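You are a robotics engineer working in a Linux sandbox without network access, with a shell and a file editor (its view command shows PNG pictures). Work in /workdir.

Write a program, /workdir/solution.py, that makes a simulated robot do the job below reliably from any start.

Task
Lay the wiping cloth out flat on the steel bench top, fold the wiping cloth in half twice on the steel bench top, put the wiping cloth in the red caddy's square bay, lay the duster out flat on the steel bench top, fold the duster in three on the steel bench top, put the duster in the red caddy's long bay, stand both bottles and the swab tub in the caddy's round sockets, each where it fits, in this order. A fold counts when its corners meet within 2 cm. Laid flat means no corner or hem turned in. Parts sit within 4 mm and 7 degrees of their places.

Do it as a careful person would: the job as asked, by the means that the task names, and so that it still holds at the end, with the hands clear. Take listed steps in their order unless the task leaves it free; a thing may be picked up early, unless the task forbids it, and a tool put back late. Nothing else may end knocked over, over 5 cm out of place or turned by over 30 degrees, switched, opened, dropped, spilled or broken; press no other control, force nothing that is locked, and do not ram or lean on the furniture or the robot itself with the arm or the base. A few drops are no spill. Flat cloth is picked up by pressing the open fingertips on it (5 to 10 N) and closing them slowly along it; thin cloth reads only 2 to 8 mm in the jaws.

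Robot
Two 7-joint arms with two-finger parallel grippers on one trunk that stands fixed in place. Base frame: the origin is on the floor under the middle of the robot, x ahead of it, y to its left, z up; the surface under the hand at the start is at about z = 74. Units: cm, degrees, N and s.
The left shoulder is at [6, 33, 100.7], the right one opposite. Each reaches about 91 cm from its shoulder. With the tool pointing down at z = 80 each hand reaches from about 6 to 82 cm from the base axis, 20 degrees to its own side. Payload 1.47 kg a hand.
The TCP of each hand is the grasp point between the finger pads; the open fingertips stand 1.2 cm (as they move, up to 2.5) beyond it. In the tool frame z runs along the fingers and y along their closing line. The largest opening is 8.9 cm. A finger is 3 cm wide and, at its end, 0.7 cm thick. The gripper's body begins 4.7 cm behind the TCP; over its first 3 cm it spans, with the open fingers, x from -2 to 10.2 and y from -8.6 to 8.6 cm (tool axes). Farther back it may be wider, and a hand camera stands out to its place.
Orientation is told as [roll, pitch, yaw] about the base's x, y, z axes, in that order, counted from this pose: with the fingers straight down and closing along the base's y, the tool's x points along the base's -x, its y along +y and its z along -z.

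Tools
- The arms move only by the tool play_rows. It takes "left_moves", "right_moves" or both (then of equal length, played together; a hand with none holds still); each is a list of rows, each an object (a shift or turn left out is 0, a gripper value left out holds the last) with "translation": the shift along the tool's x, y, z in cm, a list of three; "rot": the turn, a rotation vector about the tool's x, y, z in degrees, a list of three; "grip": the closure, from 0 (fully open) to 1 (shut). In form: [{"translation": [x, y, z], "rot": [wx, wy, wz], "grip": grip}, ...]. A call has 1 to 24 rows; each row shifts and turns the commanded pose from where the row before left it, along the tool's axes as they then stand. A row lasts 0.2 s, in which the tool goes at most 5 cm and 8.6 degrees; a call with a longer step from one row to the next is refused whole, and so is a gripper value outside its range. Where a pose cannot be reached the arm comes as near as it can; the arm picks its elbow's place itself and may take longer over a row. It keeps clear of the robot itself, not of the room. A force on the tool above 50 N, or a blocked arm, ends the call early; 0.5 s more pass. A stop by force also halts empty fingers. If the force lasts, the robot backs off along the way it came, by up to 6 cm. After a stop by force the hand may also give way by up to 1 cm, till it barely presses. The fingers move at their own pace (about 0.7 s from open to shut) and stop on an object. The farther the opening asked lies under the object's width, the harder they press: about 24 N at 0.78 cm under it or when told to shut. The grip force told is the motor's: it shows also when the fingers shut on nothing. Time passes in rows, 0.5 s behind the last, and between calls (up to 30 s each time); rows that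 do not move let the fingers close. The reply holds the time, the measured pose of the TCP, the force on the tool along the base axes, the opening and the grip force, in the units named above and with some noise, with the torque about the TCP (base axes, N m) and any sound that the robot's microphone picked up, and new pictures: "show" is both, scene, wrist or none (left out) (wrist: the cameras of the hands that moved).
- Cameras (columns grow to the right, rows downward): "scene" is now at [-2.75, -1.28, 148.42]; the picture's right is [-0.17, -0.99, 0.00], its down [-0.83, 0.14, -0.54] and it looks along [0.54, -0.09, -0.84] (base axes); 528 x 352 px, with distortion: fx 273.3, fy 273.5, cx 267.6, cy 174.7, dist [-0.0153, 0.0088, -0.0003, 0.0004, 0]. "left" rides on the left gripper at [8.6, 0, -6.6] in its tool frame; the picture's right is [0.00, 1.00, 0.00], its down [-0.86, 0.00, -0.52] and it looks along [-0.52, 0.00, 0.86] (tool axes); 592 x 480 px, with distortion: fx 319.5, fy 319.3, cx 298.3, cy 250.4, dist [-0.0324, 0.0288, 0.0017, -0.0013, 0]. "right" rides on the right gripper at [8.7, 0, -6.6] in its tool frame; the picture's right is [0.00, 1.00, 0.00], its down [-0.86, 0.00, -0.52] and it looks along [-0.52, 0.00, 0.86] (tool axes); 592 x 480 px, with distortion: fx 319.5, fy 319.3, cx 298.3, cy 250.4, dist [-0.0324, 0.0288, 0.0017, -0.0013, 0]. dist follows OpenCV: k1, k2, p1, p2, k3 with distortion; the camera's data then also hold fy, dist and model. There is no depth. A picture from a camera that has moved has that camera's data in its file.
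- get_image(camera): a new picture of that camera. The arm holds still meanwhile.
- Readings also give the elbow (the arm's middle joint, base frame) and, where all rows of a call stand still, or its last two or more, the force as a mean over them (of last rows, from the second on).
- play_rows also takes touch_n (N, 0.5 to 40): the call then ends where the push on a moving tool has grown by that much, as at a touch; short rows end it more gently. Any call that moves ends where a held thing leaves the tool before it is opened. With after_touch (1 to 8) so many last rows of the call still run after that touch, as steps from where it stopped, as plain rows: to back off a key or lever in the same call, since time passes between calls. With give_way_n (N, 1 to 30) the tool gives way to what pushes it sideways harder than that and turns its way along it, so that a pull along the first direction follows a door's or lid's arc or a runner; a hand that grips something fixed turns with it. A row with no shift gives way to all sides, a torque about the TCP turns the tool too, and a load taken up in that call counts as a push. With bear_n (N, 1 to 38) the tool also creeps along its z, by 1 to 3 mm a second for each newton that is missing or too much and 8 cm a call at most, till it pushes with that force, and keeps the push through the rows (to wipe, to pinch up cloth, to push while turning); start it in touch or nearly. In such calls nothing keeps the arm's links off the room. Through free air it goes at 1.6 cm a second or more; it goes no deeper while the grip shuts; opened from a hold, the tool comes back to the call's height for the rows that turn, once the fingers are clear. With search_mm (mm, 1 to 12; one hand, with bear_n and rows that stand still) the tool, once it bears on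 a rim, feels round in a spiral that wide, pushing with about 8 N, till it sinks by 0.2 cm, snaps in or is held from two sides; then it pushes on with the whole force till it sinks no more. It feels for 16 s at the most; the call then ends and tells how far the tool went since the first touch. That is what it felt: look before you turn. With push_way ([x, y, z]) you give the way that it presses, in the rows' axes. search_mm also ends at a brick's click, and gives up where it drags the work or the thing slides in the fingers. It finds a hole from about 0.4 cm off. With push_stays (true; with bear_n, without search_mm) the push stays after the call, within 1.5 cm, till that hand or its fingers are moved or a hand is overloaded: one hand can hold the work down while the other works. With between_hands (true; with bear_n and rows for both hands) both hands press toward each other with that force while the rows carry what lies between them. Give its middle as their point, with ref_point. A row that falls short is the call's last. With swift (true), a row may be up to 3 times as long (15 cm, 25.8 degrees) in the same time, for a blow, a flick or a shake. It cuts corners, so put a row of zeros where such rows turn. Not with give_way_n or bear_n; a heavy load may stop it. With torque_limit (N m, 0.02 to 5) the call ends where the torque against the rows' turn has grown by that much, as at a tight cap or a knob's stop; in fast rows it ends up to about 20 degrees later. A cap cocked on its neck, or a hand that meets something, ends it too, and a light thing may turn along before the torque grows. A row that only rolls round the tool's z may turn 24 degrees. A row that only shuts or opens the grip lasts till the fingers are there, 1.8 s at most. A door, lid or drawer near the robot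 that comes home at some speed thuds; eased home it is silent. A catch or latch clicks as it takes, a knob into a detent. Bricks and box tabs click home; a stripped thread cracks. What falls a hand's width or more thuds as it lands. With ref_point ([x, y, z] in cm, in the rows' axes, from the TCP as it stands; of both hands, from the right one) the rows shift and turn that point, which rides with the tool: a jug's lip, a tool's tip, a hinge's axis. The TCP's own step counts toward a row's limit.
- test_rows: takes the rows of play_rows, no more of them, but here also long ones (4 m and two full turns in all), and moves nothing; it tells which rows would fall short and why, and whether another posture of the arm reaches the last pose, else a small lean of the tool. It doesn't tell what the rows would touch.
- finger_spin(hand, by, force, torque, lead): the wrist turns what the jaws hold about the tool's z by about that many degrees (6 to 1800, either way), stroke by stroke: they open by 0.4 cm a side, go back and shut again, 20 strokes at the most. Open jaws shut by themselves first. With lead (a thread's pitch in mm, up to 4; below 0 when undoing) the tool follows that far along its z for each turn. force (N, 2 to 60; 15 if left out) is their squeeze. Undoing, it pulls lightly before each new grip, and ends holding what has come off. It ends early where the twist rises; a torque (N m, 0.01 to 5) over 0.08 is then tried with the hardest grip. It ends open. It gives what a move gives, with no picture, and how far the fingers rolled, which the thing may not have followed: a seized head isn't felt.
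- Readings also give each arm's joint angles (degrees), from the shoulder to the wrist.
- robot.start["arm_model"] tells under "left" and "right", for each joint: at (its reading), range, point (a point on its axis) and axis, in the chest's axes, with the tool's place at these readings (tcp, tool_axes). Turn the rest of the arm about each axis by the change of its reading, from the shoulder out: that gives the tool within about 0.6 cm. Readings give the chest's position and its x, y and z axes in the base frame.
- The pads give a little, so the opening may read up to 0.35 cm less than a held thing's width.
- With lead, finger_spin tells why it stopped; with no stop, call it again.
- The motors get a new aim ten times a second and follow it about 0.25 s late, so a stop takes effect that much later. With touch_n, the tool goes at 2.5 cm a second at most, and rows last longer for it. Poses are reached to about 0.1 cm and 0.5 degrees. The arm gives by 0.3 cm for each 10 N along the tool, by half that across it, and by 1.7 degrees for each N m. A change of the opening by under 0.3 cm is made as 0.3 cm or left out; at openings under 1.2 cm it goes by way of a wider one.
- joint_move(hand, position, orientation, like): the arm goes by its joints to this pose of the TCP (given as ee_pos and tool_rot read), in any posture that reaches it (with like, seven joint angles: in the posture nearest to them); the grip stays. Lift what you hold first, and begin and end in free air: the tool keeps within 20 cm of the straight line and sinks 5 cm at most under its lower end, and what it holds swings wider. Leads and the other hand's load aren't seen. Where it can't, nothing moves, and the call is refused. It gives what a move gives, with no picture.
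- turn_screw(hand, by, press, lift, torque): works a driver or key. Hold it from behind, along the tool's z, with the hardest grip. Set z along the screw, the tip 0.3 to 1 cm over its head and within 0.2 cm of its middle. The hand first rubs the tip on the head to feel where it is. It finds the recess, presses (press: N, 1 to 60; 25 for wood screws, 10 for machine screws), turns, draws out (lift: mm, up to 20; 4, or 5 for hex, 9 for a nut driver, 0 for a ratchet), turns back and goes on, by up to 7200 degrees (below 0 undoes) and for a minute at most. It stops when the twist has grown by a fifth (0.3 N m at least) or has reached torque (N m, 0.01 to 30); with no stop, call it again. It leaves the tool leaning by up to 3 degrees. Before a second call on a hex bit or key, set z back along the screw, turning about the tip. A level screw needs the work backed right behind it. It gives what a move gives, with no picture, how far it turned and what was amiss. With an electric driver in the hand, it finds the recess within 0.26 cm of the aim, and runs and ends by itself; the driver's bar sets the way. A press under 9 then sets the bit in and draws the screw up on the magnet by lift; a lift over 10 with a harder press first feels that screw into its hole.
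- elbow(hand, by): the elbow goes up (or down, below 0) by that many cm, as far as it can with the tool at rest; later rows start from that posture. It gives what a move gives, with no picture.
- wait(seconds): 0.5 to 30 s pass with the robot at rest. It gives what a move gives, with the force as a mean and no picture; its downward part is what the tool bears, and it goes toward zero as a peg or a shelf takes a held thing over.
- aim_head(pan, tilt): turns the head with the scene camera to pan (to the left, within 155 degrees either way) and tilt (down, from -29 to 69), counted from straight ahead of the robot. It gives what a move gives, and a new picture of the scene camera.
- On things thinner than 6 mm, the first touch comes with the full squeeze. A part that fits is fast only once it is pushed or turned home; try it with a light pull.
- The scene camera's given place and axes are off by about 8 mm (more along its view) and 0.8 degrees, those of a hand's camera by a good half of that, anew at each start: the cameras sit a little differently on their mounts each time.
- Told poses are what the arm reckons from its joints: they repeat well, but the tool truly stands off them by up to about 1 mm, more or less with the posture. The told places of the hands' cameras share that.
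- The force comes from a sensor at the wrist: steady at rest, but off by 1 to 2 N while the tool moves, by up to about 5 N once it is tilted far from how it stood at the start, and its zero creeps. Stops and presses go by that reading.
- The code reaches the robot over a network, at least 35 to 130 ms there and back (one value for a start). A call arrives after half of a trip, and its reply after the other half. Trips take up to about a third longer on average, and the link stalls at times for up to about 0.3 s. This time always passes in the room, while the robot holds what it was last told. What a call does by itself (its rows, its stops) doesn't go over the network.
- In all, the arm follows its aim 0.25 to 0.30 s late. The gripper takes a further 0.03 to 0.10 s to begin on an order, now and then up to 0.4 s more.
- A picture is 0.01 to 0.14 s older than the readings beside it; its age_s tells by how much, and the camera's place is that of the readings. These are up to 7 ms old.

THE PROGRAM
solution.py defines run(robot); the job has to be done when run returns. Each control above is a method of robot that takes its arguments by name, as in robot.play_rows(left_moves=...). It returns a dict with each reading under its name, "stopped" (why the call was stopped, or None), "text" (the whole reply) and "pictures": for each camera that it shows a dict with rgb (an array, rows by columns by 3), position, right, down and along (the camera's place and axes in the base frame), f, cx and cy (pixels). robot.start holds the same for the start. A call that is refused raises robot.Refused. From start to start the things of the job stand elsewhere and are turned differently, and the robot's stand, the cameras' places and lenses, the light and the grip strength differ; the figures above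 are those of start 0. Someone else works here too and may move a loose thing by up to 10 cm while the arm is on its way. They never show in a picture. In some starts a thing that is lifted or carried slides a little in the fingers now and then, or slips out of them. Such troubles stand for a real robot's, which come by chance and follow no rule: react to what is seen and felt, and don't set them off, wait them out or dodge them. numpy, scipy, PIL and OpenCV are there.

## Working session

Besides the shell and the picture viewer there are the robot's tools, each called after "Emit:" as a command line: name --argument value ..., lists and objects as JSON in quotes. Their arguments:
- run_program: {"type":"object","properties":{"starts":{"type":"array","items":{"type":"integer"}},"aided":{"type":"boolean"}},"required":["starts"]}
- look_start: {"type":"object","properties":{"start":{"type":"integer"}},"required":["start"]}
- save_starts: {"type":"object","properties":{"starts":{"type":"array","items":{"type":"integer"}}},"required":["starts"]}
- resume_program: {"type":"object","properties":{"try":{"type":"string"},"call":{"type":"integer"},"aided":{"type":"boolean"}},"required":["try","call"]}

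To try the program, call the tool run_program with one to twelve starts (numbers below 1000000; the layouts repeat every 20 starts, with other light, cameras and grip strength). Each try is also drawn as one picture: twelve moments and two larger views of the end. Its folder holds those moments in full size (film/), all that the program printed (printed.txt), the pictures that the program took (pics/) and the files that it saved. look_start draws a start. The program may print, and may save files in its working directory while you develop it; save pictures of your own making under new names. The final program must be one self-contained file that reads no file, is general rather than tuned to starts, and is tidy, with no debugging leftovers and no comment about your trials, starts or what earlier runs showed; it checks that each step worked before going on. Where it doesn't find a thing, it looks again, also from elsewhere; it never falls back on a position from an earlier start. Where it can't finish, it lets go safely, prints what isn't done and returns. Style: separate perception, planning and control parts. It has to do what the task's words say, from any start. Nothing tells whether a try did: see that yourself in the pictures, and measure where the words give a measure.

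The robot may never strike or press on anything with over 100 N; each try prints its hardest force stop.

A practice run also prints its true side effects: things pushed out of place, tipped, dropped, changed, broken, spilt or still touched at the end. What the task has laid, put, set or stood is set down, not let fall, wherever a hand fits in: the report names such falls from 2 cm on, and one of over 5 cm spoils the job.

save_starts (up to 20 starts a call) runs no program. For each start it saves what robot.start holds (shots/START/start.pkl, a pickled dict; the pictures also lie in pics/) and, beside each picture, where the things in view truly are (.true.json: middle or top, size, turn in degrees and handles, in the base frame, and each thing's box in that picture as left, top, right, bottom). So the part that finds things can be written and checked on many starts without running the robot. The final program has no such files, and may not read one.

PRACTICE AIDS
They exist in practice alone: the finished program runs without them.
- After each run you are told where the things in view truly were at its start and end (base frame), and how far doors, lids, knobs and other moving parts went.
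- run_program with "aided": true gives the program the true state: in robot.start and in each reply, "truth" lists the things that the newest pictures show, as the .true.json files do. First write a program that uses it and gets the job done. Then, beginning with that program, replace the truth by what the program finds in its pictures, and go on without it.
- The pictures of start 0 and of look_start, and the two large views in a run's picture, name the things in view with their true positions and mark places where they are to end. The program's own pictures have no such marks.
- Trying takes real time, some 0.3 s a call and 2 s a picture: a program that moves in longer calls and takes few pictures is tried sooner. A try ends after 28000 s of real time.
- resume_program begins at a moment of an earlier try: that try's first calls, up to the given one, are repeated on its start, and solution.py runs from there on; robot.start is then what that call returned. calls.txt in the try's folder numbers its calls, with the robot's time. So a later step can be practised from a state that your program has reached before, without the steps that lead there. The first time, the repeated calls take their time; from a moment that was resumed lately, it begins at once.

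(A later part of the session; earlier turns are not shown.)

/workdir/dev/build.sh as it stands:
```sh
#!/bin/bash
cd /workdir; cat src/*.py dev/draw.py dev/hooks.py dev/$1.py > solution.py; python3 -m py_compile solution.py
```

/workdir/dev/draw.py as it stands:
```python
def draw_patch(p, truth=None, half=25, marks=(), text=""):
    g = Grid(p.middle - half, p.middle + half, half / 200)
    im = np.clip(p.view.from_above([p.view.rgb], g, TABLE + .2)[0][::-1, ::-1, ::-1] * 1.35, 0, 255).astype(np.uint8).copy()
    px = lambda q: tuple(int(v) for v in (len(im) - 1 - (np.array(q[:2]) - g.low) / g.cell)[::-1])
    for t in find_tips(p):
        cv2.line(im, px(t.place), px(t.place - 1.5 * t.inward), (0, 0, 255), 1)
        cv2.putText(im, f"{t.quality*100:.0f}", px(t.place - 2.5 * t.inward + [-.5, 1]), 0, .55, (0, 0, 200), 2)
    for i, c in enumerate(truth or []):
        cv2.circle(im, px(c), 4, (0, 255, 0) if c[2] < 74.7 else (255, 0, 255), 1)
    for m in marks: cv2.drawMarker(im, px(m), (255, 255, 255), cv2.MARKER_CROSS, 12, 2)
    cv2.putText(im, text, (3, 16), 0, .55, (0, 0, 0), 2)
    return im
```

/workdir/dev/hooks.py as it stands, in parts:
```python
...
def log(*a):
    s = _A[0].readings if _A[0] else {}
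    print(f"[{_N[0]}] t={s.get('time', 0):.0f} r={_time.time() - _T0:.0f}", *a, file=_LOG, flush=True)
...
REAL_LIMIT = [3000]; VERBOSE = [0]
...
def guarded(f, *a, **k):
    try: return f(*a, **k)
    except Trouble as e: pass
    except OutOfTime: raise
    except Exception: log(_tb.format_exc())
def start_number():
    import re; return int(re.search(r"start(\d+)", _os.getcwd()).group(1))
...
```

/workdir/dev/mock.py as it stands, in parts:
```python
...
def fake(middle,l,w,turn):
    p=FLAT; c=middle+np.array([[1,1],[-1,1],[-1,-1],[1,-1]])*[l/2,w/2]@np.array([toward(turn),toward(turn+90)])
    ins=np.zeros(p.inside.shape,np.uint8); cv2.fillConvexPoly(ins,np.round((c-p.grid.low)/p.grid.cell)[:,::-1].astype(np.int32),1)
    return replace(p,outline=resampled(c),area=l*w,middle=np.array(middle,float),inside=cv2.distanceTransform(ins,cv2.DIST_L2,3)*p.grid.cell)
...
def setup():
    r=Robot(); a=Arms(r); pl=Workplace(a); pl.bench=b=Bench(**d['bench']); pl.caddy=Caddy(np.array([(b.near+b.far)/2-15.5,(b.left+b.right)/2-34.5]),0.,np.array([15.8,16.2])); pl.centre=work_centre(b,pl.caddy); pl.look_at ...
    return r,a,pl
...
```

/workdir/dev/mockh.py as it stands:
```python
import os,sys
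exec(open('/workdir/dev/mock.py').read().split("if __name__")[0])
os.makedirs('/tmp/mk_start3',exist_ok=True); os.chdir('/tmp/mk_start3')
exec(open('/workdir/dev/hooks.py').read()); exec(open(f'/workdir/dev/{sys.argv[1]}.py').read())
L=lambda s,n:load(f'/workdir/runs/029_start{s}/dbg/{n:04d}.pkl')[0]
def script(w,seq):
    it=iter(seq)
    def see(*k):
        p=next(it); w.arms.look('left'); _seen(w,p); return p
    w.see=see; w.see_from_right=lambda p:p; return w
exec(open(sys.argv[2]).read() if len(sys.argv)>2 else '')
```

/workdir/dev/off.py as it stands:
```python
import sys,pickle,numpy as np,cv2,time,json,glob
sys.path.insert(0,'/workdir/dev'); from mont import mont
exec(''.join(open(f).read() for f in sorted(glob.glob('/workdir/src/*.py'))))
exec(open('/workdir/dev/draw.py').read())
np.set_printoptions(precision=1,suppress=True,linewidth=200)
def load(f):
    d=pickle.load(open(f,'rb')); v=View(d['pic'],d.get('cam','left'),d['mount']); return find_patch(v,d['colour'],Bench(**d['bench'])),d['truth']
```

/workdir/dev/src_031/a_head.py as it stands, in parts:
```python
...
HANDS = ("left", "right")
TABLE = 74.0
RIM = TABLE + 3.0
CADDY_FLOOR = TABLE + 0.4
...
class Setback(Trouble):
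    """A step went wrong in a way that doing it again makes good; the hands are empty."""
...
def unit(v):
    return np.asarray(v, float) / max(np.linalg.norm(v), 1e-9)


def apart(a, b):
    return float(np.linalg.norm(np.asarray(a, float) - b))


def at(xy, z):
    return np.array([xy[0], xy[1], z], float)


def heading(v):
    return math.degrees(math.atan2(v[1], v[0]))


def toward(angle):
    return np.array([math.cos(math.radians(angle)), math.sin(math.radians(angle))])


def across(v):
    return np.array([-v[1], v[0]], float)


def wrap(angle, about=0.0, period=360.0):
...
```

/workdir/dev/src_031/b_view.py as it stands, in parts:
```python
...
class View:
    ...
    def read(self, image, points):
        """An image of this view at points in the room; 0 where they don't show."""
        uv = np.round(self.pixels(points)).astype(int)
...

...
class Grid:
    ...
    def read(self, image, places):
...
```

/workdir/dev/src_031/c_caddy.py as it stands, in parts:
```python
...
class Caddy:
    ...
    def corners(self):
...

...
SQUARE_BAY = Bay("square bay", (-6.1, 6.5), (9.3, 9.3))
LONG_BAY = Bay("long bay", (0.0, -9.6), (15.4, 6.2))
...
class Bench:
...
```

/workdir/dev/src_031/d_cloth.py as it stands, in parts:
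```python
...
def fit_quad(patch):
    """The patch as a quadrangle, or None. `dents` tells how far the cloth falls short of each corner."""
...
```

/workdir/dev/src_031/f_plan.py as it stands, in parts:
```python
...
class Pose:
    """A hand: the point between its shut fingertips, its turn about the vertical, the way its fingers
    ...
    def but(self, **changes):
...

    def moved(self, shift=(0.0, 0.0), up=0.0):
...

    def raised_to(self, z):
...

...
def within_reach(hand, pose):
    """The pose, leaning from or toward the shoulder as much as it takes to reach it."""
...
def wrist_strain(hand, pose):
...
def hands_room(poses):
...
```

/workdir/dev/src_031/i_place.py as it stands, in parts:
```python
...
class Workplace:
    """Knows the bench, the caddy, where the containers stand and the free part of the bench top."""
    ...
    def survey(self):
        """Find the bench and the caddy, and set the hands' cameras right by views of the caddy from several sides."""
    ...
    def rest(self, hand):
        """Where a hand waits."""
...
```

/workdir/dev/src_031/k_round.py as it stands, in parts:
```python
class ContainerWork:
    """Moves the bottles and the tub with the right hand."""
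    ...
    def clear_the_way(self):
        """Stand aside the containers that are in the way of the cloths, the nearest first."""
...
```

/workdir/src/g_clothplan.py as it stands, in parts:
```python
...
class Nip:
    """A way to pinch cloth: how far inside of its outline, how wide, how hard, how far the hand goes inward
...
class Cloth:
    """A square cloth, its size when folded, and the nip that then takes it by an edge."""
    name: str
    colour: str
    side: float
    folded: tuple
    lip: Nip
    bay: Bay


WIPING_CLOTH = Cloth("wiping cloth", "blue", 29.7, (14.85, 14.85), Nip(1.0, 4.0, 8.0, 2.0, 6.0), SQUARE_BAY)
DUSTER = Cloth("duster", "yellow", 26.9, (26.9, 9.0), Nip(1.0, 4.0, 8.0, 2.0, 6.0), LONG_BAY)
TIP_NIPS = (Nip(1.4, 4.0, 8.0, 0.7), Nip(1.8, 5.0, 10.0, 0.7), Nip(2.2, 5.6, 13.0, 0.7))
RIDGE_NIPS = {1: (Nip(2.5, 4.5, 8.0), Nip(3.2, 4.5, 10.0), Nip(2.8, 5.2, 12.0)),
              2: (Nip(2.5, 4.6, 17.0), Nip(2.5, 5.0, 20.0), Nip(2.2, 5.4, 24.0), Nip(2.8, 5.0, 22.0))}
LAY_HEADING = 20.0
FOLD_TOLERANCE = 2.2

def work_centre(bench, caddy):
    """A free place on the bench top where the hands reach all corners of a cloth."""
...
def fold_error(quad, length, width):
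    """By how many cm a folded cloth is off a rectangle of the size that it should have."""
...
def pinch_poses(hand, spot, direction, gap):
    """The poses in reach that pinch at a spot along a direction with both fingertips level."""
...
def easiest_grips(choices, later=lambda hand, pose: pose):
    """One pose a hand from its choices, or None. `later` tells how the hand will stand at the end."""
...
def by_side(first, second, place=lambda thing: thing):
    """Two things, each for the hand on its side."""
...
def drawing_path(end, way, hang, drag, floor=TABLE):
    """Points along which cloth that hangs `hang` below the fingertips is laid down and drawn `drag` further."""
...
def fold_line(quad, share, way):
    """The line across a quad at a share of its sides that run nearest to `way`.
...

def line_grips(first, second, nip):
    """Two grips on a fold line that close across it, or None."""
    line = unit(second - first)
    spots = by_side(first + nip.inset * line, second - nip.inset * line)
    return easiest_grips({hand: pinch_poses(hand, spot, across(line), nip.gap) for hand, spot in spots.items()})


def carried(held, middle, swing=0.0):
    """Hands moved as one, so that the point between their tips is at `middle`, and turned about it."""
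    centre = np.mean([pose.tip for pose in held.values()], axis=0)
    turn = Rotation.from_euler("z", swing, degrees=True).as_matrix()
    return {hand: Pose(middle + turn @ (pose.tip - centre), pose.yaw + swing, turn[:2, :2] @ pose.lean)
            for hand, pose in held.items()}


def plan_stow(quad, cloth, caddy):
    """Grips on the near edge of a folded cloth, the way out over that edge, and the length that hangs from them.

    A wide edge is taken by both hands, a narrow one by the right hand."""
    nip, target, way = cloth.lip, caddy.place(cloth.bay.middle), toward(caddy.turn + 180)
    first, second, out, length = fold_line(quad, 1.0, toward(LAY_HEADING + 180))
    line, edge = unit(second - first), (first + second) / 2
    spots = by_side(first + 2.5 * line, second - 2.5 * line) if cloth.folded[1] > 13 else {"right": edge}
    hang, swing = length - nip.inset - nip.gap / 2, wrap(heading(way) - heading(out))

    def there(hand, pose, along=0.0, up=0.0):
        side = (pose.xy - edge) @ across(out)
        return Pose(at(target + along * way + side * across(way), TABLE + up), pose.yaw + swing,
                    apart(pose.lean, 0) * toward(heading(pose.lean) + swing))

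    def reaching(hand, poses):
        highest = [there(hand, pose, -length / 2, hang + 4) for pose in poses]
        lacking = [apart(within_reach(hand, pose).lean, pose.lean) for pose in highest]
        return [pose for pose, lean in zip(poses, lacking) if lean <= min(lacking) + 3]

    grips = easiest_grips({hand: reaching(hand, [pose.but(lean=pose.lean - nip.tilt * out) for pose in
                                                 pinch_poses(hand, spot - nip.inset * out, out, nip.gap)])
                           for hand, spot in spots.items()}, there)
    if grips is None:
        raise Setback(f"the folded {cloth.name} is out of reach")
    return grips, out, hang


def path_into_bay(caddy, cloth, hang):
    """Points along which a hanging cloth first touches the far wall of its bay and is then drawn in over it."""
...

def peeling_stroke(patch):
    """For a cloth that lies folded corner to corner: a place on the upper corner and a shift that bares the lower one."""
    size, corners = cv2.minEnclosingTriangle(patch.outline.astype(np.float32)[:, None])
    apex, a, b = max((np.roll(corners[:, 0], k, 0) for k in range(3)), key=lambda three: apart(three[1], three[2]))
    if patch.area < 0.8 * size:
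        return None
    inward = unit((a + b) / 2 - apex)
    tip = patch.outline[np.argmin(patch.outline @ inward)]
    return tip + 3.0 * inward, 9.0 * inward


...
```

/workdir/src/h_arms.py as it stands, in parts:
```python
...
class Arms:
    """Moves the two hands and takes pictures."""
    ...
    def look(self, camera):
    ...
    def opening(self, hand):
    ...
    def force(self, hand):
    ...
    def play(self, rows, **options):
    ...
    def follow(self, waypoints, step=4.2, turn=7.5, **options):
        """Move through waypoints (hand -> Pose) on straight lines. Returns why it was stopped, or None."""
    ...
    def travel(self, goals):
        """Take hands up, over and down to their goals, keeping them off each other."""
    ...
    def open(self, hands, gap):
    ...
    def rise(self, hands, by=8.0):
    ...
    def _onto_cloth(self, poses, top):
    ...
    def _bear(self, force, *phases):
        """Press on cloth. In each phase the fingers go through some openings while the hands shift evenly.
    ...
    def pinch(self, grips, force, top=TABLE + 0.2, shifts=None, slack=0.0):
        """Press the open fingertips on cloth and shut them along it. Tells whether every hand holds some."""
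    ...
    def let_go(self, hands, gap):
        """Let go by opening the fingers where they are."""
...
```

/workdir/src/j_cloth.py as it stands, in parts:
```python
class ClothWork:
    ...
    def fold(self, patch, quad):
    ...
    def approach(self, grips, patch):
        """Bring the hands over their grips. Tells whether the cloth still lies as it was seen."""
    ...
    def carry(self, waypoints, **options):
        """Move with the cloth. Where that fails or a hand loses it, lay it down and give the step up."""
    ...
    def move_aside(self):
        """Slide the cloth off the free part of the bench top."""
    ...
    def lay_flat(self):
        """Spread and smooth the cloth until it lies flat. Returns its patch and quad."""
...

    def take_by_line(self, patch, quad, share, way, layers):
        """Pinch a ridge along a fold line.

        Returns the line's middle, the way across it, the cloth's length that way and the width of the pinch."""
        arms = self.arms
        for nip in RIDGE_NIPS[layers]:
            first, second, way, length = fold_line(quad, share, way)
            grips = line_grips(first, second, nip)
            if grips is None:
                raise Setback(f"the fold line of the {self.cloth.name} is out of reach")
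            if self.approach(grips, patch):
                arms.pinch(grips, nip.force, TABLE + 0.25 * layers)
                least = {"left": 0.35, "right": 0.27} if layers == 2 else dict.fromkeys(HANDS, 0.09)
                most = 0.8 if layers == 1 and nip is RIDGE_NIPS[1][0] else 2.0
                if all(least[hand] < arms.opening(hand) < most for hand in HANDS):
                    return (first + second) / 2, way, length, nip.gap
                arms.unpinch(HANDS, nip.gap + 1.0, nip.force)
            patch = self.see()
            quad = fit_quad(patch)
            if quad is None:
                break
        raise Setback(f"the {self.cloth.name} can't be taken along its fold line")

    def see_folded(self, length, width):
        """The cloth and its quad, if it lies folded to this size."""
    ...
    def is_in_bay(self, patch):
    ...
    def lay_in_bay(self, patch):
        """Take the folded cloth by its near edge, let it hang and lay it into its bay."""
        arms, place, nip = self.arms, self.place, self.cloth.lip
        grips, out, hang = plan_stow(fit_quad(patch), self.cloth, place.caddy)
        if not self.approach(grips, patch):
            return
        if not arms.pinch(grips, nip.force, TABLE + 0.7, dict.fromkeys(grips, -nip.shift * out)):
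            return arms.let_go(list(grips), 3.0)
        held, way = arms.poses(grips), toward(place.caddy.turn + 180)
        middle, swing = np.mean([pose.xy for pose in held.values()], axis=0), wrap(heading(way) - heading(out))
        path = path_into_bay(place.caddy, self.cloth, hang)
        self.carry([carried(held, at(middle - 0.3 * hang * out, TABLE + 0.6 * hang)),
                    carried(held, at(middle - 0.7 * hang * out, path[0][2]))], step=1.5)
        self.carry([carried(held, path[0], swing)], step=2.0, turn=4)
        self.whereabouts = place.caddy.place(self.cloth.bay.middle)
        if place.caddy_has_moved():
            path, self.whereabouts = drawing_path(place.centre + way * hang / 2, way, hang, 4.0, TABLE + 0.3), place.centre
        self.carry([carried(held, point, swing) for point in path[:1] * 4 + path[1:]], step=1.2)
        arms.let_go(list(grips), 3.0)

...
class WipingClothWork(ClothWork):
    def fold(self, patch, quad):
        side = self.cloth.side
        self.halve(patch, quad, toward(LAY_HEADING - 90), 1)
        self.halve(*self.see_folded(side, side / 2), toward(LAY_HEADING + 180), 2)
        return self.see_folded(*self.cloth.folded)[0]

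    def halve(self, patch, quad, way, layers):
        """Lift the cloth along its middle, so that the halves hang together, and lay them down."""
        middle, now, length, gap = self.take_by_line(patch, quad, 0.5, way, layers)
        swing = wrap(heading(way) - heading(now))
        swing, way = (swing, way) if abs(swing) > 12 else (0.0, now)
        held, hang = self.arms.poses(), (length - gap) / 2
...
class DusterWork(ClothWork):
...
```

```bash
cd /workdir && rm -rf dev/src_032 && cp -r src dev/src_032 && python3 - <<'EOF'
import re
p='src/g_clothplan.py'; s=open(p).read()
s=s.replace('''    """A square cloth, its size when folded, and the nip that then takes it by an edge."""
    name: str
    colour: str
    side: float
    folded: tuple
    lip: Nip
    bay: Bay


WIPING_CLOTH = Cloth("wiping cloth", "blue", 29.7, (14.85, 14.85), Nip(1.0, 4.0, 8.0, 2.0, 6.0), SQUARE_BAY)
DUSTER = Cloth("duster", "yellow", 26.9, (26.9, 9.0), Nip(1.0, 4.0, 8.0, 2.0, 6.0), LONG_BAY)
''','''    """A square cloth, its size when folded, and where the edge then faces by which it is carried."""
    name: str
    colour: str
    side: float
    folded: tuple
    edge: float
    bay: Bay


LAY_HEADING = 20.0
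WIPING_CLOTH = Cloth("wiping cloth", "blue", 29.7, (14.85, 14.85), LAY_HEADING + 215, SQUARE_BAY)
DUSTER = Cloth("duster", "yellow", 26.9, (26.9, 9.0), LAY_HEADING + 180, LONG_BAY)
EDGE_NIP = Nip(1.0, 4.0, 9.0, 2.0, 5.0)
''')
s=s.replace('''(Nip(2.5, 4.6, 17.0), Nip(2.5, 5.0, 20.0), Nip(2.2, 5.4, 24.0), Nip(2.8, 5.0, 22.0))}
LAY_HEADING = 20.0
''','''(Nip(2.5, 5.0, 13.0), Nip(2.5, 4.6, 17.0), Nip(2.2, 5.4, 20.0), Nip(2.8, 5.0, 22.0))}
''')
s=s.replace('''def line_grips(first, second, nip):
    """Two grips on a fold line that close across it, or None."""
    line = unit(second - first)
    spots = by_side(first + nip.inset * line, second - nip.inset * line)
    return easiest_grips({hand: pinch_poses(hand, spot, across(line), nip.gap) for hand, spot in spots.items()})
''','''def line_grips(first, second, nip, swing):
    """Two grips on a fold line that close across it and can then swing round together, or None."""
    line = unit(second - first)
    spots = by_side(first + nip.inset * line, second - nip.inset * line)
    return easiest_grips({hand: pinch_poses(hand, spot, across(line), nip.gap) for hand, spot in spots.items()},
                         lambda hand, pose: swung(pose, at((first + second) / 2, TABLE), swing))


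def swung(pose, pivot, swing):
    """A hand turned about a plumb line."""
    turn = Rotation.from_euler("z", swing, degrees=True).as_matrix()
    return Pose(pivot + turn @ (pose.tip - pivot), pose.yaw + swing, turn[:2, :2] @ pose.lean)
''')
s=s.replace('''    turn = Rotation.from_euler("z", swing, degrees=True).as_matrix()
    return {hand: Pose(middle + turn @ (pose.tip - centre), pose.yaw + swing, turn[:2, :2] @ pose.lean)
            for hand, pose in held.items()}
''','''    return {hand: swung(pose.but(tip=pose.tip - centre + middle), middle, swing) for hand, pose in held.items()}
''')
s=s.replace('''    """Grips on the near edge of a folded cloth, the way out over that edge, and the length that hangs from them.

    A wide edge is taken by both hands, a narrow one by the right hand."""
    nip, target, way = cloth.lip, caddy.place(cloth.bay.middle), toward(caddy.turn + 180)
    first, second, out, length = fold_line(quad, 1.0, toward(LAY_HEADING + 180))
''','''    """Grips on an edge of a folded cloth, the way out over that edge, and the length that hangs from them.

    A wide edge is taken by both hands, a narrow one by the right hand."""
    nip, target, way = EDGE_NIP, caddy.place(cloth.bay.middle), toward(caddy.turn + 180)
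    first, second, out, length = fold_line(quad, 1.0, toward(cloth.edge))
''')
s=s.replace('''        side = (pose.xy - edge) @ across(out)
        return Pose(at(target + along * way + side * across(way), TABLE + up), pose.yaw + swing,
                    apart(pose.lean, 0) * toward(heading(pose.lean) + swing))
''','''        return swung(pose, at(edge - nip.inset * out, TABLE), swing).moved(target + along * way - edge + nip.inset * out, up)
''')
s=s.replace('''                           for hand, spot in spots.items()}, there)
''','''                           for hand, spot in spots.items()}, there)
''')
open(p,'w').write(s)

p='src/j_cloth.py'; s=open(p).read()
s=s.replace('''    def take_by_line(self, patch, quad, share, way, layers):
        """Pinch a ridge along a fold line.
''','''    def take_by_line(self, patch, quad, share, way, layers, swing=0.0):
        """Pinch a ridge along a fold line, so that the hands can then swing round with it.
''')
s=s.replace("grips = line_grips(first, second, nip)","grips = line_grips(first, second, nip, swing)")
s=s.replace('''        """Take the folded cloth by its near edge, let it hang and lay it into its bay."""
        arms, place, nip = self.arms, self.place, self.cloth.lip
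''','''        """Take the folded cloth by an edge, let it hang and lay it into its bay."""
        arms, place, nip = self.arms, self.place, EDGE_NIP
''')
s=s.replace('''        side = self.cloth.side
        self.halve(patch, quad, toward(LAY_HEADING - 90), 1)
        self.halve(*self.see_folded(side, side / 2), toward(LAY_HEADING + 180), 2)
        return self.see_folded(*self.cloth.folded)[0]

    def halve(self, patch, quad, way, layers):
        """Lift the cloth along its middle, so that the halves hang together, and lay them down."""
        middle, now, length, gap = self.take_by_line(patch, quad, 0.5, way, layers)
        swing = wrap(heading(way) - heading(now))
''','''        """Fold twice, and end with the first fold, from which all layers hang, where the hands can take it."""
        side, first = self.cloth.side, LAY_HEADING + 270
        self.halve(patch, quad, first, 0.0, 1)
        self.halve(*self.see_folded(side, side / 2), first - 90, self.cloth.edge - first, 2)
        return self.see_folded(*self.cloth.folded)[0]

    def halve(self, patch, quad, facing, swing, layers):
        """Lift the cloth along its middle, so that the halves hang together, swing it round and lay it down.

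        The half that lies toward `facing` ends underneath, where it comes out a little shorter."""
        middle, now, length, gap = self.take_by_line(patch, quad, 0.489, toward(facing), layers, swing)
        way = toward(facing + swing)
        swing = wrap(heading(way) - heading(now))
''')
open(p,'w').write(s)
EOF
cat > /tmp/geo.py <<'EOF'
exec(open('/workdir/dev/mock.py').read().split("if __name__")[0])
seen={}
for f in sorted(glob.glob('/workdir/runs/0[23]*_start*/dbg/survey.sv')):
    n=int(f.split('start')[1].split('/')[0]); seen[n%20]=pickle.load(open(f,'rb'))
for n,d in sorted(seen.items()):
    b=Bench(**d['bench']); cad=Caddy(**d['caddy']); c=work_centre(b,cad); out=[]
    for turn in (8,20,32):
        q=fit_quad(fake(c,29.7,14.9,turn)); f,s,w,l=fold_line(q,.49,toward(200)); sw=wrap(145-heading(w)); g=line_grips(f,s,RIDGE_NIPS[2][0],-55)
        if g is None: out.append('NONE'); continue
        e=carried(g,at(c+7*toward(145),75),sw)
        out.append(f"{hands_room(g):.1f}/{hands_room(e):.1f} L{[round(apart(p.lean,0)) for p in g.values()]} s{[round(wrist_strain(*i)) for i in e.items()]}")
    for turn in (-45,-35,-25):
      try:
        g,o,h=plan_stow(fit_quad(fake(c,14.9,14.9,turn)),WIPING_CLOTH,cad); sw=wrap(cad.turn+180-heading(o)); P=[{k:within_reach(k,p) for k,p in carried(g,x,sw).items()} for x in path_into_bay(cad,WIPING_CLOTH,h)]
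        out.append(f"| {hands_room(g):.1f}/{min(hands_room(p) for p in P):.1f} L{[round(apart(p.lean,0)) for p in g.values()]}>{[round(max(apart(p[k].lean,0) for p in P)) for k in HANDS]} s{[round(max(wrist_strain(k,p[k]) for p in P+[g])) for k in HANDS]}")
      except Trouble as e: out.append('| NONE')
    print(n,*out)
EOF
python3 /tmp/geo.py
```

```text
0 1.7/1.7 L[20, 20] s[87, 4] 1.7/1.7 L[20, 20] s[87, 4] 1.7/1.7 L[20, 20] s[93, 176] | 1.7/1.7 L[21, 21]>[21, 21] s[32, 82] | 1.7/1.7 L[21, 21]>[21, 21] s[32, 76] | 1.7/1.7 L[21, 21]>[21, 21] s[32, 76]
1 1.7/1.7 L[20, 20] s[68, 3] 1.7/1.7 L[20, 20] s[68, 3] 1.7/1.7 L[20, 20] s[68, 3] | 1.7/1.4 L[21, 21]>[21, 21] s[41, 113] | 1.7/1.4 L[21, 21]>[21, 21] s[41, 113] | 1.7/1.4 L[21, 21]>[21, 21] s[41, 113]
2 1.7/1.7 L[20, 20] s[52, 7] 1.7/1.7 L[20, 20] s[52, 7] 1.7/1.7 L[20, 20] s[52, 7] | 2.1/2.1 L[8, 8]>[8, 8] s[148, 130] | 1.7/1.7 L[21, 21]>[21, 21] s[48, 130] | 1.7/1.7 L[21, 21]>[21, 21] s[48, 130]
3 1.7/1.7 L[20, 20] s[82, 2] 1.7/1.7 L[20, 20] s[82, 2] 2.1/2.1 L[0, 12] s[82, 178] | 1.7/1.7 L[21, 21]>[21, 21] s[36, 90] | 1.7/1.7 L[21, 21]>[21, 21] s[36, 90] | 1.7/1.7 L[21, 21]>[21, 21] s[36, 90]
4 1.7/1.7 L[20, 20] s[87, 4] 1.7/1.7 L[20, 20] s[87, 4] 1.7/1.7 L[20, 20] s[93, 176] | 1.7/1.7 L[21, 21]>[21, 21] s[34, 83] | 1.7/1.7 L[21, 21]>[21, 21] s[34, 83] | 1.7/1.7 L[21, 21]>[21, 21] s[34, 83]
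5 1.7/1.7 L[20, 20] s[67, 3] 1.7/1.7 L[20, 20] s[67, 3] 1.7/1.7 L[20, 20] s[67, 3] | 1.7/1.4 L[21, 21]>[21, 21] s[42, 113] | 1.7/1.4 L[21, 21]>[21, 21] s[42, 113] | 1.7/1.4 L[21, 21]>[21, 21] s[42, 113]
6 1.7/1.7 L[20, 20] s[85, 7] 1.7/1.7 L[20, 20] s[85, 7] 1.7/1.7 L[20, 20] s[95, 173] | 1.7/1.7 L[21, 21]>[21, 21] s[37, 84] | 1.7/1.7 L[21, 21]>[21, 21] s[37, 84] | 1.7/1.7 L[21, 21]>[21, 21] s[37, 84]
7 1.7/1.7 L[20, 20] s[82, 1] 1.7/1.7 L[20, 20] s[82, 1] 2.1/2.1 L[0, 12] s[82, 179] | 1.7/1.7 L[21, 21]>[21, 21] s[36, 91] | 1.7/1.7 L[21, 21]>[21, 21] s[36, 91] | 1.7/1.7 L[21, 21]>[21, 21] s[36, 91]
8 1.7/1.7 L[20, 20] s[83, 2] 1.7/1.7 L[20, 20] s[83, 2] 2.1/2.1 L[0, 12] s[83, 178] | 1.7/1.7 L[21, 21]>[21, 21] s[36, 90] | 1.7/1.7 L[21, 21]>[21, 21] s[36, 90] | 1.7/1.7 L[21, 21]>[21, 21] s[36, 90]
9 1.7/1.7 L[20, 20] s[68, 3] 1.7/1.7 L[20, 20] s[68, 3] 1.7/1.7 L[20, 20] s[68, 3] | 1.7/1.4 L[21, 21]>[21, 21] s[41, 113] | 1.7/1.4 L[21, 21]>[21, 21] s[41, 113] | 1.7/1.4 L[21, 21]>[21, 21] s[41, 113]
10 1.7/1.7 L[20, 20] s[74, 2] 1.7/1.7 L[20, 20] s[74, 2] 2.1/2.1 L[0, 12] s[74, 178] | 1.7/1.7 L[21, 21]>[21, 21] s[42, 100] | 1.7/1.7 L[21, 21]>[21, 21] s[42, 100] | 1.7/1.7 L[21, 21]>[21, 21] s[42, 100]
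11 1.7/1.7 L[20, 20] s[70, 9] 1.7/1.7 L[20, 20] s[70, 9] 2.1/2.1 L[0, 12] s[70, 171] | 1.7/1.7 L[21, 21]>[21, 21] s[47, 98] | 1.7/1.7 L[21, 21]>[21, 21] s[47, 98] | 1.7/1.7 L[21, 21]>[21, 21] s[47, 98]
18 1.7/1.7 L[20, 20] s[82, 10] 2.1/2.1 L[0, 12] s[82, 170] 2.1/2.1 L[0, 12] s[82, 170] | 1.7/1.7 L[21, 21]>[34, 21] s[37, 79] | 1.7/1.7 L[21, 21]>[34, 21] s[37, 79] | 1.7/1.7 L[21, 21]>[34, 21] s[37, 79]
```

```bash
cd /workdir && cat > /tmp/geo2.py <<'EOF'
exec(open('/workdir/dev/mock.py').read().split("if __name__")[0])
seen={}
for f in sorted(glob.glob('/workdir/runs/0[23]*_start*/dbg/survey.sv')):
    n=int(f.split('start')[1].split('/')[0]); seen[n%20]=pickle.load(open(f,'rb'))
for n,d in sorted(seen.items()):
    b=Bench(**d['bench']); cad=Caddy(**d['caddy']); c=work_centre(b,cad); out=[f'{c} {cad.place(SQUARE_BAY.middle)} {cad.turn:.0f}']
    for turn in (20,):
        q=fit_quad(fake(c,29.7,14.9,turn)); f,s,w,l=fold_line(q,.49,toward(200)); g=line_grips(f,s,RIDGE_NIPS[2][0],0)
        out.append(f"{hands_room(g):.1f} L{[round(apart(p.lean,0)) for p in g.values()]} s{[round(wrist_strain(*i)) for i in g.items()]}")
    for turn in (0,20,30):
      try:
        g,o,h=plan_stow(fit_quad(fake(c,14.9,14.9,turn)),replace(WIPING_CLOTH,edge=200),cad); sw=wrap(cad.turn+180-heading(o)); P=[{k:within_reach(k,p) for k,p in carried(g,x,sw).items()} for x in path_into_bay(cad,WIPING_CLOTH,h)]
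        out.append(f"| {hands_room(g):.1f}/{min(hands_room(p) for p in P):.1f} L{[round(apart(p.lean,0)) for p in g.values()]}>{[round(max(apart(p[k].lean,0) for p in P)) for k in HANDS]} s{[round(max(wrist_strain(k,p[k]) for p in P+[g])) for k in HANDS]}")
      except Trouble as e: out.append('| NONE')
    print(n,*out)
EOF
python3 /tmp/geo2.py; grep -n "BAY = " -A1 src/*.py; sed -n 1,60p src/c_caddy.py
```

```text
0 [44.  3.] [ 34.4 -37.9] -0 2.1 L[0, 12] s[145, 108] | 2.1/2.1 L[13, 5]>[19, 5] s[160, 135] | 2.1/2.1 L[13, 5]>[19, 5] s[160, 111] | 1.7/1.7 L[21, 21]>[21, 21] s[32, 99]
1 [45.3 16.8] [ 34.4 -18. ] -0 2.1 L[0, 12] s[127, 118] | 2.1/1.9 L[8, 8]>[8, 8] s[153, 144] | 2.1/1.9 L[8, 8]>[8, 8] s[153, 121] | 2.1/1.9 L[8, 8]>[8, 8] s[153, 113]
2 [46.7 26.7] [34.4 -8. ] -0 2.1 L[0, 12] s[112, 122] | 2.1/2.1 L[8, 8]>[8, 8] s[147, 148] | 2.1/2.1 L[8, 8]>[8, 8] s[147, 130] | 2.1/2.1 L[8, 8]>[8, 8] s[147, 130]
3 [44.   6.7] [ 34.4 -28. ] -0 2.1 L[0, 12] s[140, 111] | 2.1/2.1 L[8, 8]>[8, 8] s[157, 138] | 2.1/2.1 L[8, 8]>[8, 8] s[157, 114] | 1.7/1.7 L[21, 21]>[21, 21] s[36, 103]
4 [44.  3.] [ 34.5 -33. ] 0 2.1 L[0, 12] s[145, 108] | 2.1/2.1 L[8, 8]>[10, 8] s[159, 135] | 2.1/2.1 L[8, 8]>[10, 8] s[159, 111] | 1.7/1.7 L[21, 21]>[21, 21] s[34, 99]
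5 [45.4 16.9] [ 34.5 -17.9] -0 2.1 L[0, 12] s[127, 118] | 2.1/2.1 L[8, 8]>[8, 8] s[153, 144] | 2.1/2.1 L[8, 8]>[8, 8] s[153, 121] | 2.1/2.1 L[8, 8]>[8, 8] s[153, 113]
6 [46.8  3. ] [ 39.4 -32.9] -0 2.1 L[0, 12] s[143, 106] | 2.1/2.1 L[8, 8]>[16, 8] s[155, 132] | 2.1/2.1 L[8, 8]>[16, 8] s[155, 109] | 1.7/1.7 L[21, 21]>[21, 21] s[37, 97]
7 [44.   6.9] [ 34.5 -27.9] -0 2.1 L[0, 12] s[140, 111] | 2.1/2.1 L[8, 8]>[8, 8] s[157, 138] | 2.1/2.1 L[8, 8]>[8, 8] s[157, 114] | 1.7/1.7 L[21, 21]>[21, 21] s[36, 103]
8 [44.   6.5] [ 34.4 -28.2] 0 2.1 L[0, 12] s[141, 111] | 2.1/2.1 L[8, 8]>[8, 8] s[157, 138] | 2.1/2.1 L[8, 8]>[8, 8] s[157, 114] | 1.7/1.7 L[21, 21]>[21, 21] s[36, 103]
9 [45.3 16.7] [ 34.4 -18. ] -0 2.1 L[0, 12] s[127, 118] | 2.1/1.9 L[8, 8]>[8, 8] s[153, 144] | 2.1/1.9 L[8, 8]>[8, 8] s[153, 121] | 2.1/1.9 L[8, 8]>[8, 8] s[153, 113]
10 [48.  11.8] [ 39.4 -23. ] -0 2.1 L[0, 12] s[132, 112] | 2.1/2.1 L[8, 8]>[8, 8] s[150, 138] | 2.1/2.1 L[8, 8]>[8, 8] s[150, 115] | 2.1/2.1 L[8, 8]>[8, 8] s[151, 104]
11 [57.  11.7] [ 49.2 -23.1] -0 2.1 L[0, 12] s[128, 107] | 2.1/2.1 L[8, 8]>[16, 8] s[143, 132] | 2.1/2.1 L[8, 8]>[16, 8] s[143, 109] | 2.1/2.1 L[8, 8]>[16, 8] s[145, 98]
18 [51.1  3. ] [ 44.4 -38. ] 0 2.1 L[0, 12] s[140, 104] | 4.1/4.1 L[21, 5]>[34, 5] s[153, 129] | 4.1/4.1 L[21, 5]>[34, 5] s[153, 106] | 1.7/1.7 L[21, 21]>[34, 21] s[37, 94]
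src/c_caddy.py:49:SQUARE_BAY = Bay("square bay", (-6.1, 6.5), (9.3, 9.3))
src/c_caddy.py:50:LONG_BAY = Bay("long bay", (0.0, -9.6), (15.4, 6.2))
src/c_caddy.py-51-

CADDY_ROUNDING = 1.2
BENCH_SIZE = (70.0, 128.0)


@dataclass
class Caddy:
    middle: np.ndarray
    turn: float
    half: np.ndarray

    @property
    def axes(self):
        return np.array([toward(self.turn), toward(self.turn + 90)])

    def gap(self, places):
        """Signed distance from the outer wall."""
        over = np.abs((np.atleast_2d(places) - self.middle) @ self.axes.T) - (self.half - CADDY_ROUNDING)
        return np.hypot(*np.maximum(over, 0).T) + np.minimum(over.max(1), 0) - CADDY_ROUNDING

    def place(self, own):
        """A place that is given in the caddy's own axes."""
        return self.middle + np.asarray(own) @ self.axes

    def corners(self):
        return self.place(np.array([[1, 1], [1, -1], [-1, -1], [-1, 1]]) * self.half)

    def surface(self):
        points = Grid(-self.half, self.half + 0.1, 1.5).points(RIM).reshape(-1, 3)
        return np.column_stack([self.place(points[:, :2]), points[:, 2]])

    def beyond(self, bay, places):
        """How far places lie outside of a bay, along and across the caddy; below 0 inside."""
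        return np.abs((np.atleast_2d(places) - self.middle) @ self.axes.T - bay.middle) - bay.half

    def off_outline(self, view, rays):
        """How far rays of a view pass outside of the caddy's silhouette."""
        return np.minimum(self.gap(view.hit(rays, CADDY_FOOT)), self.gap(view.hit(rays, RIM)))


@dataclass(frozen=True)
class Bay:
    """A bay's middle and half size in the caddy's axes."""
    name: str
    middle: tuple
    half: tuple


SQUARE_BAY = Bay("square bay", (-6.1, 6.5), (9.3, 9.3))
LONG_BAY = Bay("long bay", (0.0, -9.6), (15.4, 6.2))


def caddy_rays(view):
    border = view.outline(view.coloured("red"))
    return view.rays(border) if len(border) > 100 else None


def rough_caddy(view):
    """The caddy from one picture, or None."""
    rays = caddy_rays(view)
```

```bash
cd /workdir && cp dev/src_032/g_clothplan.py dev/src_032/j_cloth.py src/ && python3 - <<'EOF'
p='src/g_clothplan.py'; s=open(p).read()
s=s.replace('''    """A square cloth, its size when folded, and the nip that then takes it by an edge."""
    name: str
    colour: str
    side: float
    folded: tuple
    lip: Nip
    bay: Bay


WIPING_CLOTH = Cloth("wiping cloth", "blue", 29.7, (14.85, 14.85), Nip(1.0, 4.0, 8.0, 2.0, 6.0), SQUARE_BAY)
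DUSTER = Cloth("duster", "yellow", 26.9, (26.9, 9.0), Nip(1.0, 4.0, 8.0, 2.0, 6.0), LONG_BAY)
''','''    """A square cloth, its size when folded, where the edge then faces by which it is carried, and the nip for that."""
    name: str
    colour: str
    side: float
    folded: tuple
    edge: float
    lip: Nip
    bay: Bay


LAY_HEADING = 20.0
WIPING_CLOTH = Cloth("wiping cloth", "blue", 29.7, (14.85, 14.85), LAY_HEADING + 270, Nip(1.6, 5.4, 10.0, 2.7, 4.0), SQUARE_BAY)
DUSTER = Cloth("duster", "yellow", 26.9, (26.9, 9.0), LAY_HEADING + 180, Nip(1.6, 5.4, 10.0, 2.7, 4.0), LONG_BAY)
''')
s=s.replace('''(Nip(2.5, 4.6, 17.0), Nip(2.5, 5.0, 20.0), Nip(2.2, 5.4, 24.0), Nip(2.8, 5.0, 22.0))}
LAY_HEADING = 20.0
''','''(Nip(2.5, 4.6, 14.0), Nip(2.5, 4.6, 18.0), Nip(2.2, 5.0, 22.0), Nip(2.8, 4.6, 22.0))}
''')
a=s.index('def plan_stow'); b=s.index('def peeling_stroke')
s=s[:a]+'''def plan_stow(quad, cloth, caddy):
    """The right hand's grip on an edge of a folded cloth, the way out over that edge, and the length that will hang."""
    nip, target = cloth.lip, caddy.place(cloth.bay.middle)
    first, second, out, length = fold_line(quad, 1.0, toward(cloth.edge))
    swing = wrap(caddy.turn + 180 - heading(out))
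    poses = [pose.but(lean=pose.lean - nip.tilt * out)
             for pose in pinch_poses("right", (first + second) / 2 - nip.inset * out, out, nip.gap)]
    grips = easiest_grips({"right": poses}, lambda hand, pose: Pose(at(target, TABLE), pose.yaw + swing))
    if grips is None:
        raise Setback(f"the folded {cloth.name} is out of reach")
    return grips, out, length - nip.inset - nip.gap / 2


def path_into_bay(caddy, cloth, hang):
    """Points along which a hanging cloth first touches the far wall of its bay and is then drawn in over it."""
    middle, way = caddy.place(cloth.bay.middle), toward(caddy.turn + 180)
    start, end = middle - way * (cloth.bay.half[0] + 1.2), middle + way * (hang - cloth.folded[0] / 2 + 0.3)
    return [at(start - 1.5 * way, RIM + hang + 3.0), at(start, RIM + hang - 0.3),
            at(end - 2.5 * way, CADDY_FLOOR + 2.0), at(end, CADDY_FLOOR + 1.0)]


'''+s[b:]
open(p,'w').write(s)
EOF
cat > dev/n6.py <<'EOF'
REAL_LIMIT[0] = 1400
MODE = {}
_pinch = Arms.pinch
def staged(self, grips, force, top=TABLE + 0.2, shifts=None, slack=0.0):
    if len(grips) == 2 and abs(top - TABLE - 0.5) < 0.01:
        if MODE["pre"] == "full":
            _pinch(self, {"right": grips["right"]}, force, top)
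            _pinch(self, {"left": grips["left"]}, force, top)
            log("pinched", "(both)", [self.opening(h) for h in HANDS]); return True
        self._onto_cloth({"right": grips["right"]}, top)
        self._bear(force, {"right": (np.linspace(grips["right"].gap, 3.0, 4)[1:], (0, 0))})
        self._onto_cloth({"left": grips["left"]}, top)
        onto = self._onto_cloth; self._onto_cloth = lambda *a: None
        try: return _pinch(self, {"left": grips["left"], "right": grips["right"].but(gap=3.0)}, force, top)
        finally: del self._onto_cloth
    return _pinch(self, grips, force, top, shifts, slack)
Arms.pinch = staged
def halve(self, patch, quad, way, layers):
    middle, now, length, gap = self.take_by_line(patch, quad, 0.5, way, layers)
    swing = wrap(heading(way) - heading(now))
    swing, way = (swing, way) if abs(swing) > 12 else (0.0, now)
    held, hang = self.arms.poses(), (length - gap) / 2
    top = np.mean([p.tip[2] for p in held.values()]); held = {h: p.raised_to(top) for h, p in held.items()}
    lean = MODE["lean"] * (layers == 2)
    start = self.place.centre - way * (hang / 2 + 5 - gap / 4)
    path = [(0, hang + 2.5, 0)] * 6 + [(0.7, hang + 1.2, 0), (2.5, hang - 0.5, .1), (hang + 3, 1.2 + 0.3 * layers, 1), (hang + 5, 0.5 + 0.3 * layers, 1)]
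    self.carry([carried(held, at(middle, TABLE + hang + 2.5))], step=1.6)
    self.carry([carried(held, at(start, TABLE + hang + 2.5), swing)], step=1.5, turn=3)
    self.carry([{h: p.but(lean=p.lean - k * lean * way) for h, p in carried(held, at(start + way * along, TABLE + z), swing).items()} for along, z, k in path], step=1.2)
    if lean:
        self.arms.open(HANDS, 2.0)
        self.arms.follow([{h: p.moved(3.0 * way, up=3.0) for h, p in self.arms.poses().items()}], step=1.0); self.arms.rise(HANDS)
    else: self.arms.let_go(HANDS, 3.5)
    self.whereabouts = self.place.centre
WipingClothWork.halve = halve
def probe(w, patch, facing):
    arms = w.arms; quad = fit_quad(patch); k = int(np.argmax((quad.corners - quad.middle) @ toward(facing)))
    corner, inward = quad.corners[k], unit(quad.middle - quad.corners[k]); corner = corner + quad.dents[k] * inward * 0.5
    g = easiest_grips({"left": pinch_poses("left", corner, inward, 0.0)})
    if not g: return
    g = g["left"]; arms.travel({"left": g.moved(-4 * inward, up=2.5).but(gap=6.0), "right": w.place.rest("right")})
    cv2.imwrite(f"dbg/close{_N[0]}.png", arms.look("left").rgb[..., ::-1].astype(np.uint8)); zs = []
    for d in (-2.5, 0.5, 1.5, 5.0):
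        arms.follow([{"left": arms.pose("left").raised_to(TABLE + 2.6).but(gap=0.0)}, {"left": g.moved(d * inward, up=2.6)}, {"left": g.moved(d * inward, up=0.7)}], step=2.0)
        arms.play({"left": [{}] * 7}, bear_n=5.0); zs.append((round(float(arms.pose("left").tip[2] - TABLE), 2), float(arms.force("left")[2])))
    arms.rise(["left"]); log("PROBE", zs, "corner", corner, "inward", heading(inward))
def apex_plan(quad, cloth, caddy):
    nip = cloth.lip; k = int(np.argmax((quad.corners - quad.middle) @ toward(cloth.edge)))
    out = unit(quad.corners[k] - quad.middle); spot = quad.corners[k] - (nip.inset + quad.dents[k] * 0.5) * out
    swing = wrap(caddy.turn + 225 - heading(out))
    grips = easiest_grips({"right": [p.but(lean=p.lean - nip.tilt * out) for p in pinch_poses("right", spot, out, nip.gap)]}, lambda h, p: Pose(at(caddy.middle, TABLE), p.yaw + swing))
    return grips, out, 21.0 - nip.inset - nip.gap / 2
def carry_over(w, patch, apex, lay, into_bay):
    arms, place, nip = w.arms, w.place, w.cloth.lip
    grips, out, hang = (apex_plan if apex else plan_stow)(fit_quad(patch), w.cloth, place.caddy)
    if not w.approach(grips, patch): return
    if not arms.pinch(grips, nip.force, TABLE + 0.7, dict.fromkeys(grips, -nip.shift * out)): return arms.let_go(list(grips), 3.0)
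    held = arms.poses(grips); way = toward(place.caddy.turn + (225 if apex else 180)) if into_bay else toward(lay)
    middle, swing = held["right"].xy, wrap(heading(way) - heading(out))
    if not into_bay: path = drawing_path(place.centre + way * (hang - (10.5 if apex else 7.4)), way, hang, 4.0, TABLE + 0.3); w.whereabouts = place.centre
    else:
        w.whereabouts = m = place.caddy.place(w.cloth.bay.middle); path = path_into_bay(place.caddy, w.cloth, hang)
        if apex:
            start, end = m - way * 13.5, m + way * (hang - 10.5 + 0.3)
            path = [at(start - 1.5 * way, RIM + hang + 3.0), at(start, RIM + hang - 0.8), at(end - 2.5 * way, CADDY_FLOOR + 2.0), at(end, CADDY_FLOOR + 1.0)]
    w.carry([carried(held, at(middle - 0.3 * hang * out, TABLE + 0.6 * hang)), carried(held, at(middle - 0.7 * hang * out, path[0][2]))], step=1.5)
    w.carry([carried(held, path[0], swing)], step=2.0, turn=4)
    w.carry([carried(held, point, swing) for point in path[:1] * 4 + path[1:]], step=1.2)
    arms.let_go(list(grips), 3.0)
WAYS = [(False, Nip(0.5, 3.4, 9.0, 1.7, 6.0)), (False, Nip(1.6, 5.4, 10.0, 2.7, 4.0)), (True, Nip(1.6, 5.6, 10.0, 2.8, 4.0))]
def practise(w, patch, ways):
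    for k, (apex, lip) in enumerate(ways):
        last = k == len(ways) - 1
        if k < 2: guarded(probe, w, patch, 65)
        w.cloth = replace(w.cloth, lip=lip, edge=245 if apex else 290); log("LIP", "apex" if apex else "edge", lip.gap, "bay" if last else "bench")
        carry_over(w, patch, apex, w.cloth.edge, last)
        patch = w.see(44.0); quad = fit_quad(patch); err = fold_error(quad, *w.cloth.folded)
        if last: w.is_in_bay(patch)
        if quad is None or err > 4.5: raise Setback("spoilt")
def main(robot):
    n = start_number() % 12
    arms = Arms(robot); _A[0] = arms; place = Workplace(arms); place.survey()
    ContainerWork(arms, place).clear_the_way()
    w, other = WipingClothWork(arms, place, WIPING_CLOTH), DusterWork(arms, place, DUSTER)
    other.move_aside()
    MODE.update(pre=("full", "part")[n % 2], lean=(0.0, 30.0)[n // 2 % 2]); log("MODE", MODE)
    ways = [WAYS[(n + k) % 3] for k in range(2 + n // 6)]
    for _ in range(2):
        try: return practise(w, w.fold(*w.lay_flat()), ways)
        except Setback:
            if arms.readings["time"] > 300: return
EOF
cat > /tmp/t1.py <<'EOF'
for pre,lean in (("full",0),("part",30)):
    MODE.update(pre=pre,lean=lean)
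    r,a,pl=setup(); _A[0]=a; c=pl.centre
    w=script(WipingClothWork(a,pl,WIPING_CLOTH),[fake(c,29.7,29.7,20),fake(c,29.7,14.9,20)]+[fake(c,14.9,14.9,20)]*9)
    practise(w,w.fold(*w.lay_flat()),WAYS if lean else WAYS[::-1])
print(open('log.txt').read()[-3500:])
EOF
python3 dev/mockh.py n6 /tmp/t1.py && grep -n "LIP\|PROBE\|MODE" dev/brief.py
```

```text
9] t=21 r=1    ! 
[120] t=22 r=1    ! 
[121] t=22 r=1 SEE blue area 0.50 open None top None sides [29.7 14.9 29.7 14.9] dents [0. 0. 0. 0.] wav 0.0 skew 0.0 
[121] t=22 r=1 JUDGE 0.06
[122] t=23 r=1    ! 
[123] t=26 r=1    ! 
[124] t=28 r=1 joint_move left [ -8.9 -28.9   0.  138.    0.   70.9 101.1] [0 0 0 0 0 0 0] 2.0s out 0.0
[124] t=28 r=1    ! 
[125] t=30 r=1 joint_move right [ 22.1 -24.3   0.  134.5   0.   69.8  92.1] [0 0 0 0 0 0 0] 2.0s out 0.0
[125] t=30 r=1    ! 
[126] t=32 r=1    ! 
[128] t=34 r=1    ! 
[130] t=37 r=1    ! 
[133] t=41 r=1    ! 
[133] t=41 r=1 pinched (14.0,) [0.4, 0.4]
[134] t=44 r=1    ! 
[135] t=45 r=1    ! 
[136] t=51 r=1    ! 
[137] t=52 r=1    ! 
[138] t=53 r=1    ! 
[139] t=54 r=1    ! 
[140] t=56 r=1    ! 
[141] t=56 r=1 SEE blue area 0.25 open None top None sides [14.9 14.9 14.9 14.9] dents [0.  0.  0.1 0. ] wav 0.0 skew 0.0 
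[141] t=56 r=1 JUDGE 0.06
[142] t=56 r=1    ! 
[143] t=58 r=1    ! 
[144] t=60 r=1 joint_move left [ 19.4   9.7   0.  107.7   0.   62.7  -5.6] [0 0 0 0 0 0 0] 2.0s out 0.0
[144] t=60 r=1    ! 
[145] t=62 r=1 joint_move right [  7.6 -34.4   0.  136.8   0.   77.6   7.6] [0 0 0 0 0 0 0] 2.0s out 0.0
[145] t=62 r=1    ! 
[146] t=64 r=1    ! 
[148] t=65 r=1    ! 
[150] t=68 r=1    ! 
[152] t=71 r=1    ! 
[154] t=74 r=1    ! 
[156] t=77 r=1    ! 
[156] t=77 r=1 PROBE [(0.7, 0.0), (0.7, 0.0), (0.7, 0.0), (0.7, 0.0)] corner [52.2 12.5] inward -115.0
[156] t=77 r=1 LIP edge 3.4 bench
[157] t=78 r=1    ! 
[158] t=80 r=1 joint_move left [ 29.5   9.5   0.  107.9   0.   62.6 119.5] [0 0 0 0 0 0 0] 2.0s out 0.0
[158] t=80 r=1    ! 
[159] t=83 r=1    ! 
[161] t=84 r=1    ! 
[164] t=89 r=1    ! 
[164] t=89 r=1 pinched (9.0,) [0.4]
[165] t=92 r=1    ! 
[166] t=93 r=1    ! 
[167] t=98 r=1    ! 
[168] t=99 r=1    ! 
[169] t=100 r=1    ! 
[170] t=100 r=2 SEE blue area 0.25 open None top None sides [14.9 14.9 14.9 14.9] dents [0.  0.  0.1 0. ] wav 0.0 skew 0.0 
[170] t=100 r=2 JUDGE 0.06
[171] t=101 r=2    ! 
[172] t=103 r=2 joint_move left [ -9.5 -34.1   0.  136.6   0.   77.5 -34.5] [0 0 0 0 0 0 0] 2.0s out 0.0
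[172] t=103 r=2    ! 
[173] t=106 r=2    ! 
[175] t=107 r=2    ! 
[177] t=110 r=2    ! 
[179] t=113 r=2    ! 
[181] t=117 r=2    ! 
[183] t=120 r=2    ! 
[183] t=120 r=2 PROBE [(0.7, 0.0), (0.7, 0.0), (0.7, 0.0), (0.7, 0.0)] corner [52.2 12.5] inward -115.0
[183] t=120 r=2 LIP edge 5.4 bench
[184] t=121 r=2    ! 
[185] t=123 r=2 joint_move left [ 29.5   9.5   0.  107.9   0.   62.6 119.5] [0 0 0 0 0 0 0] 2.0s out 0.0
[185] t=123 r=2    ! 
[186] t=125 r=2    ! 
[188] t=126 r=2    ! 
[191] t=131 r=2    ! 
[191] t=131 r=2 pinched (10.0,) [0.4]
[192] t=134 r=2    ! 
[193] t=135 r=2    ! 
[194] t=140 r=2    ! 
[195] t=141 r=2    ! 
[196] t=142 r=2    ! 
[197] t=142 r=2 SEE blue area 0.25 open None top None sides [14.9 14.9 14.9 14.9] dents [0.  0.  0.1 0. ] wav 0.0 skew 0.0 
[197] t=142 r=2 JUDGE 0.06
[197] t=142 r=2 LIP apex 5.6 bay
[198] t=143 r=2    ! 
[199] t=145 r=2 joint_move right [ 35.5  14.9   0.  101.1   0.   63.   62.6] [0 0 0 0 0 0 0] 2.0s out 0.0
[199] t=145 r=2    ! 
[200] t=146 r=2    ! 
[202] t=147 r=2    ! 
[205] t=152 r=2    ! 
[205] t=152 r=2 pinched (10.0,) [0.4]
[206] t=156 r=2    ! 
[207] t=159 r=2    ! 
[208] t=165 r=2    ! 
[209] t=167 r=2    ! 
[210] t=168 r=2    ! 
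[211] t=169 r=2    ! 
[212] t=169 r=2 SEE blue area 0.25 open None top None sides [14.9 14.9 14.9 14.9] dents [0.  0.  0.1 0. ] wav 0.0 skew 0.0 
[212] t=169 r=2 JUDGE 0.06
[212] t=169 r=2 NOT IN BAY [ 8.8 37.8]

15:        elif x.startswith('> spread'): out.append('FLIP' if 'flip' in x else 'SPR')
```

```bash
cd /workdir && bash dev/build.sh n6
```

```text
(no output)
```

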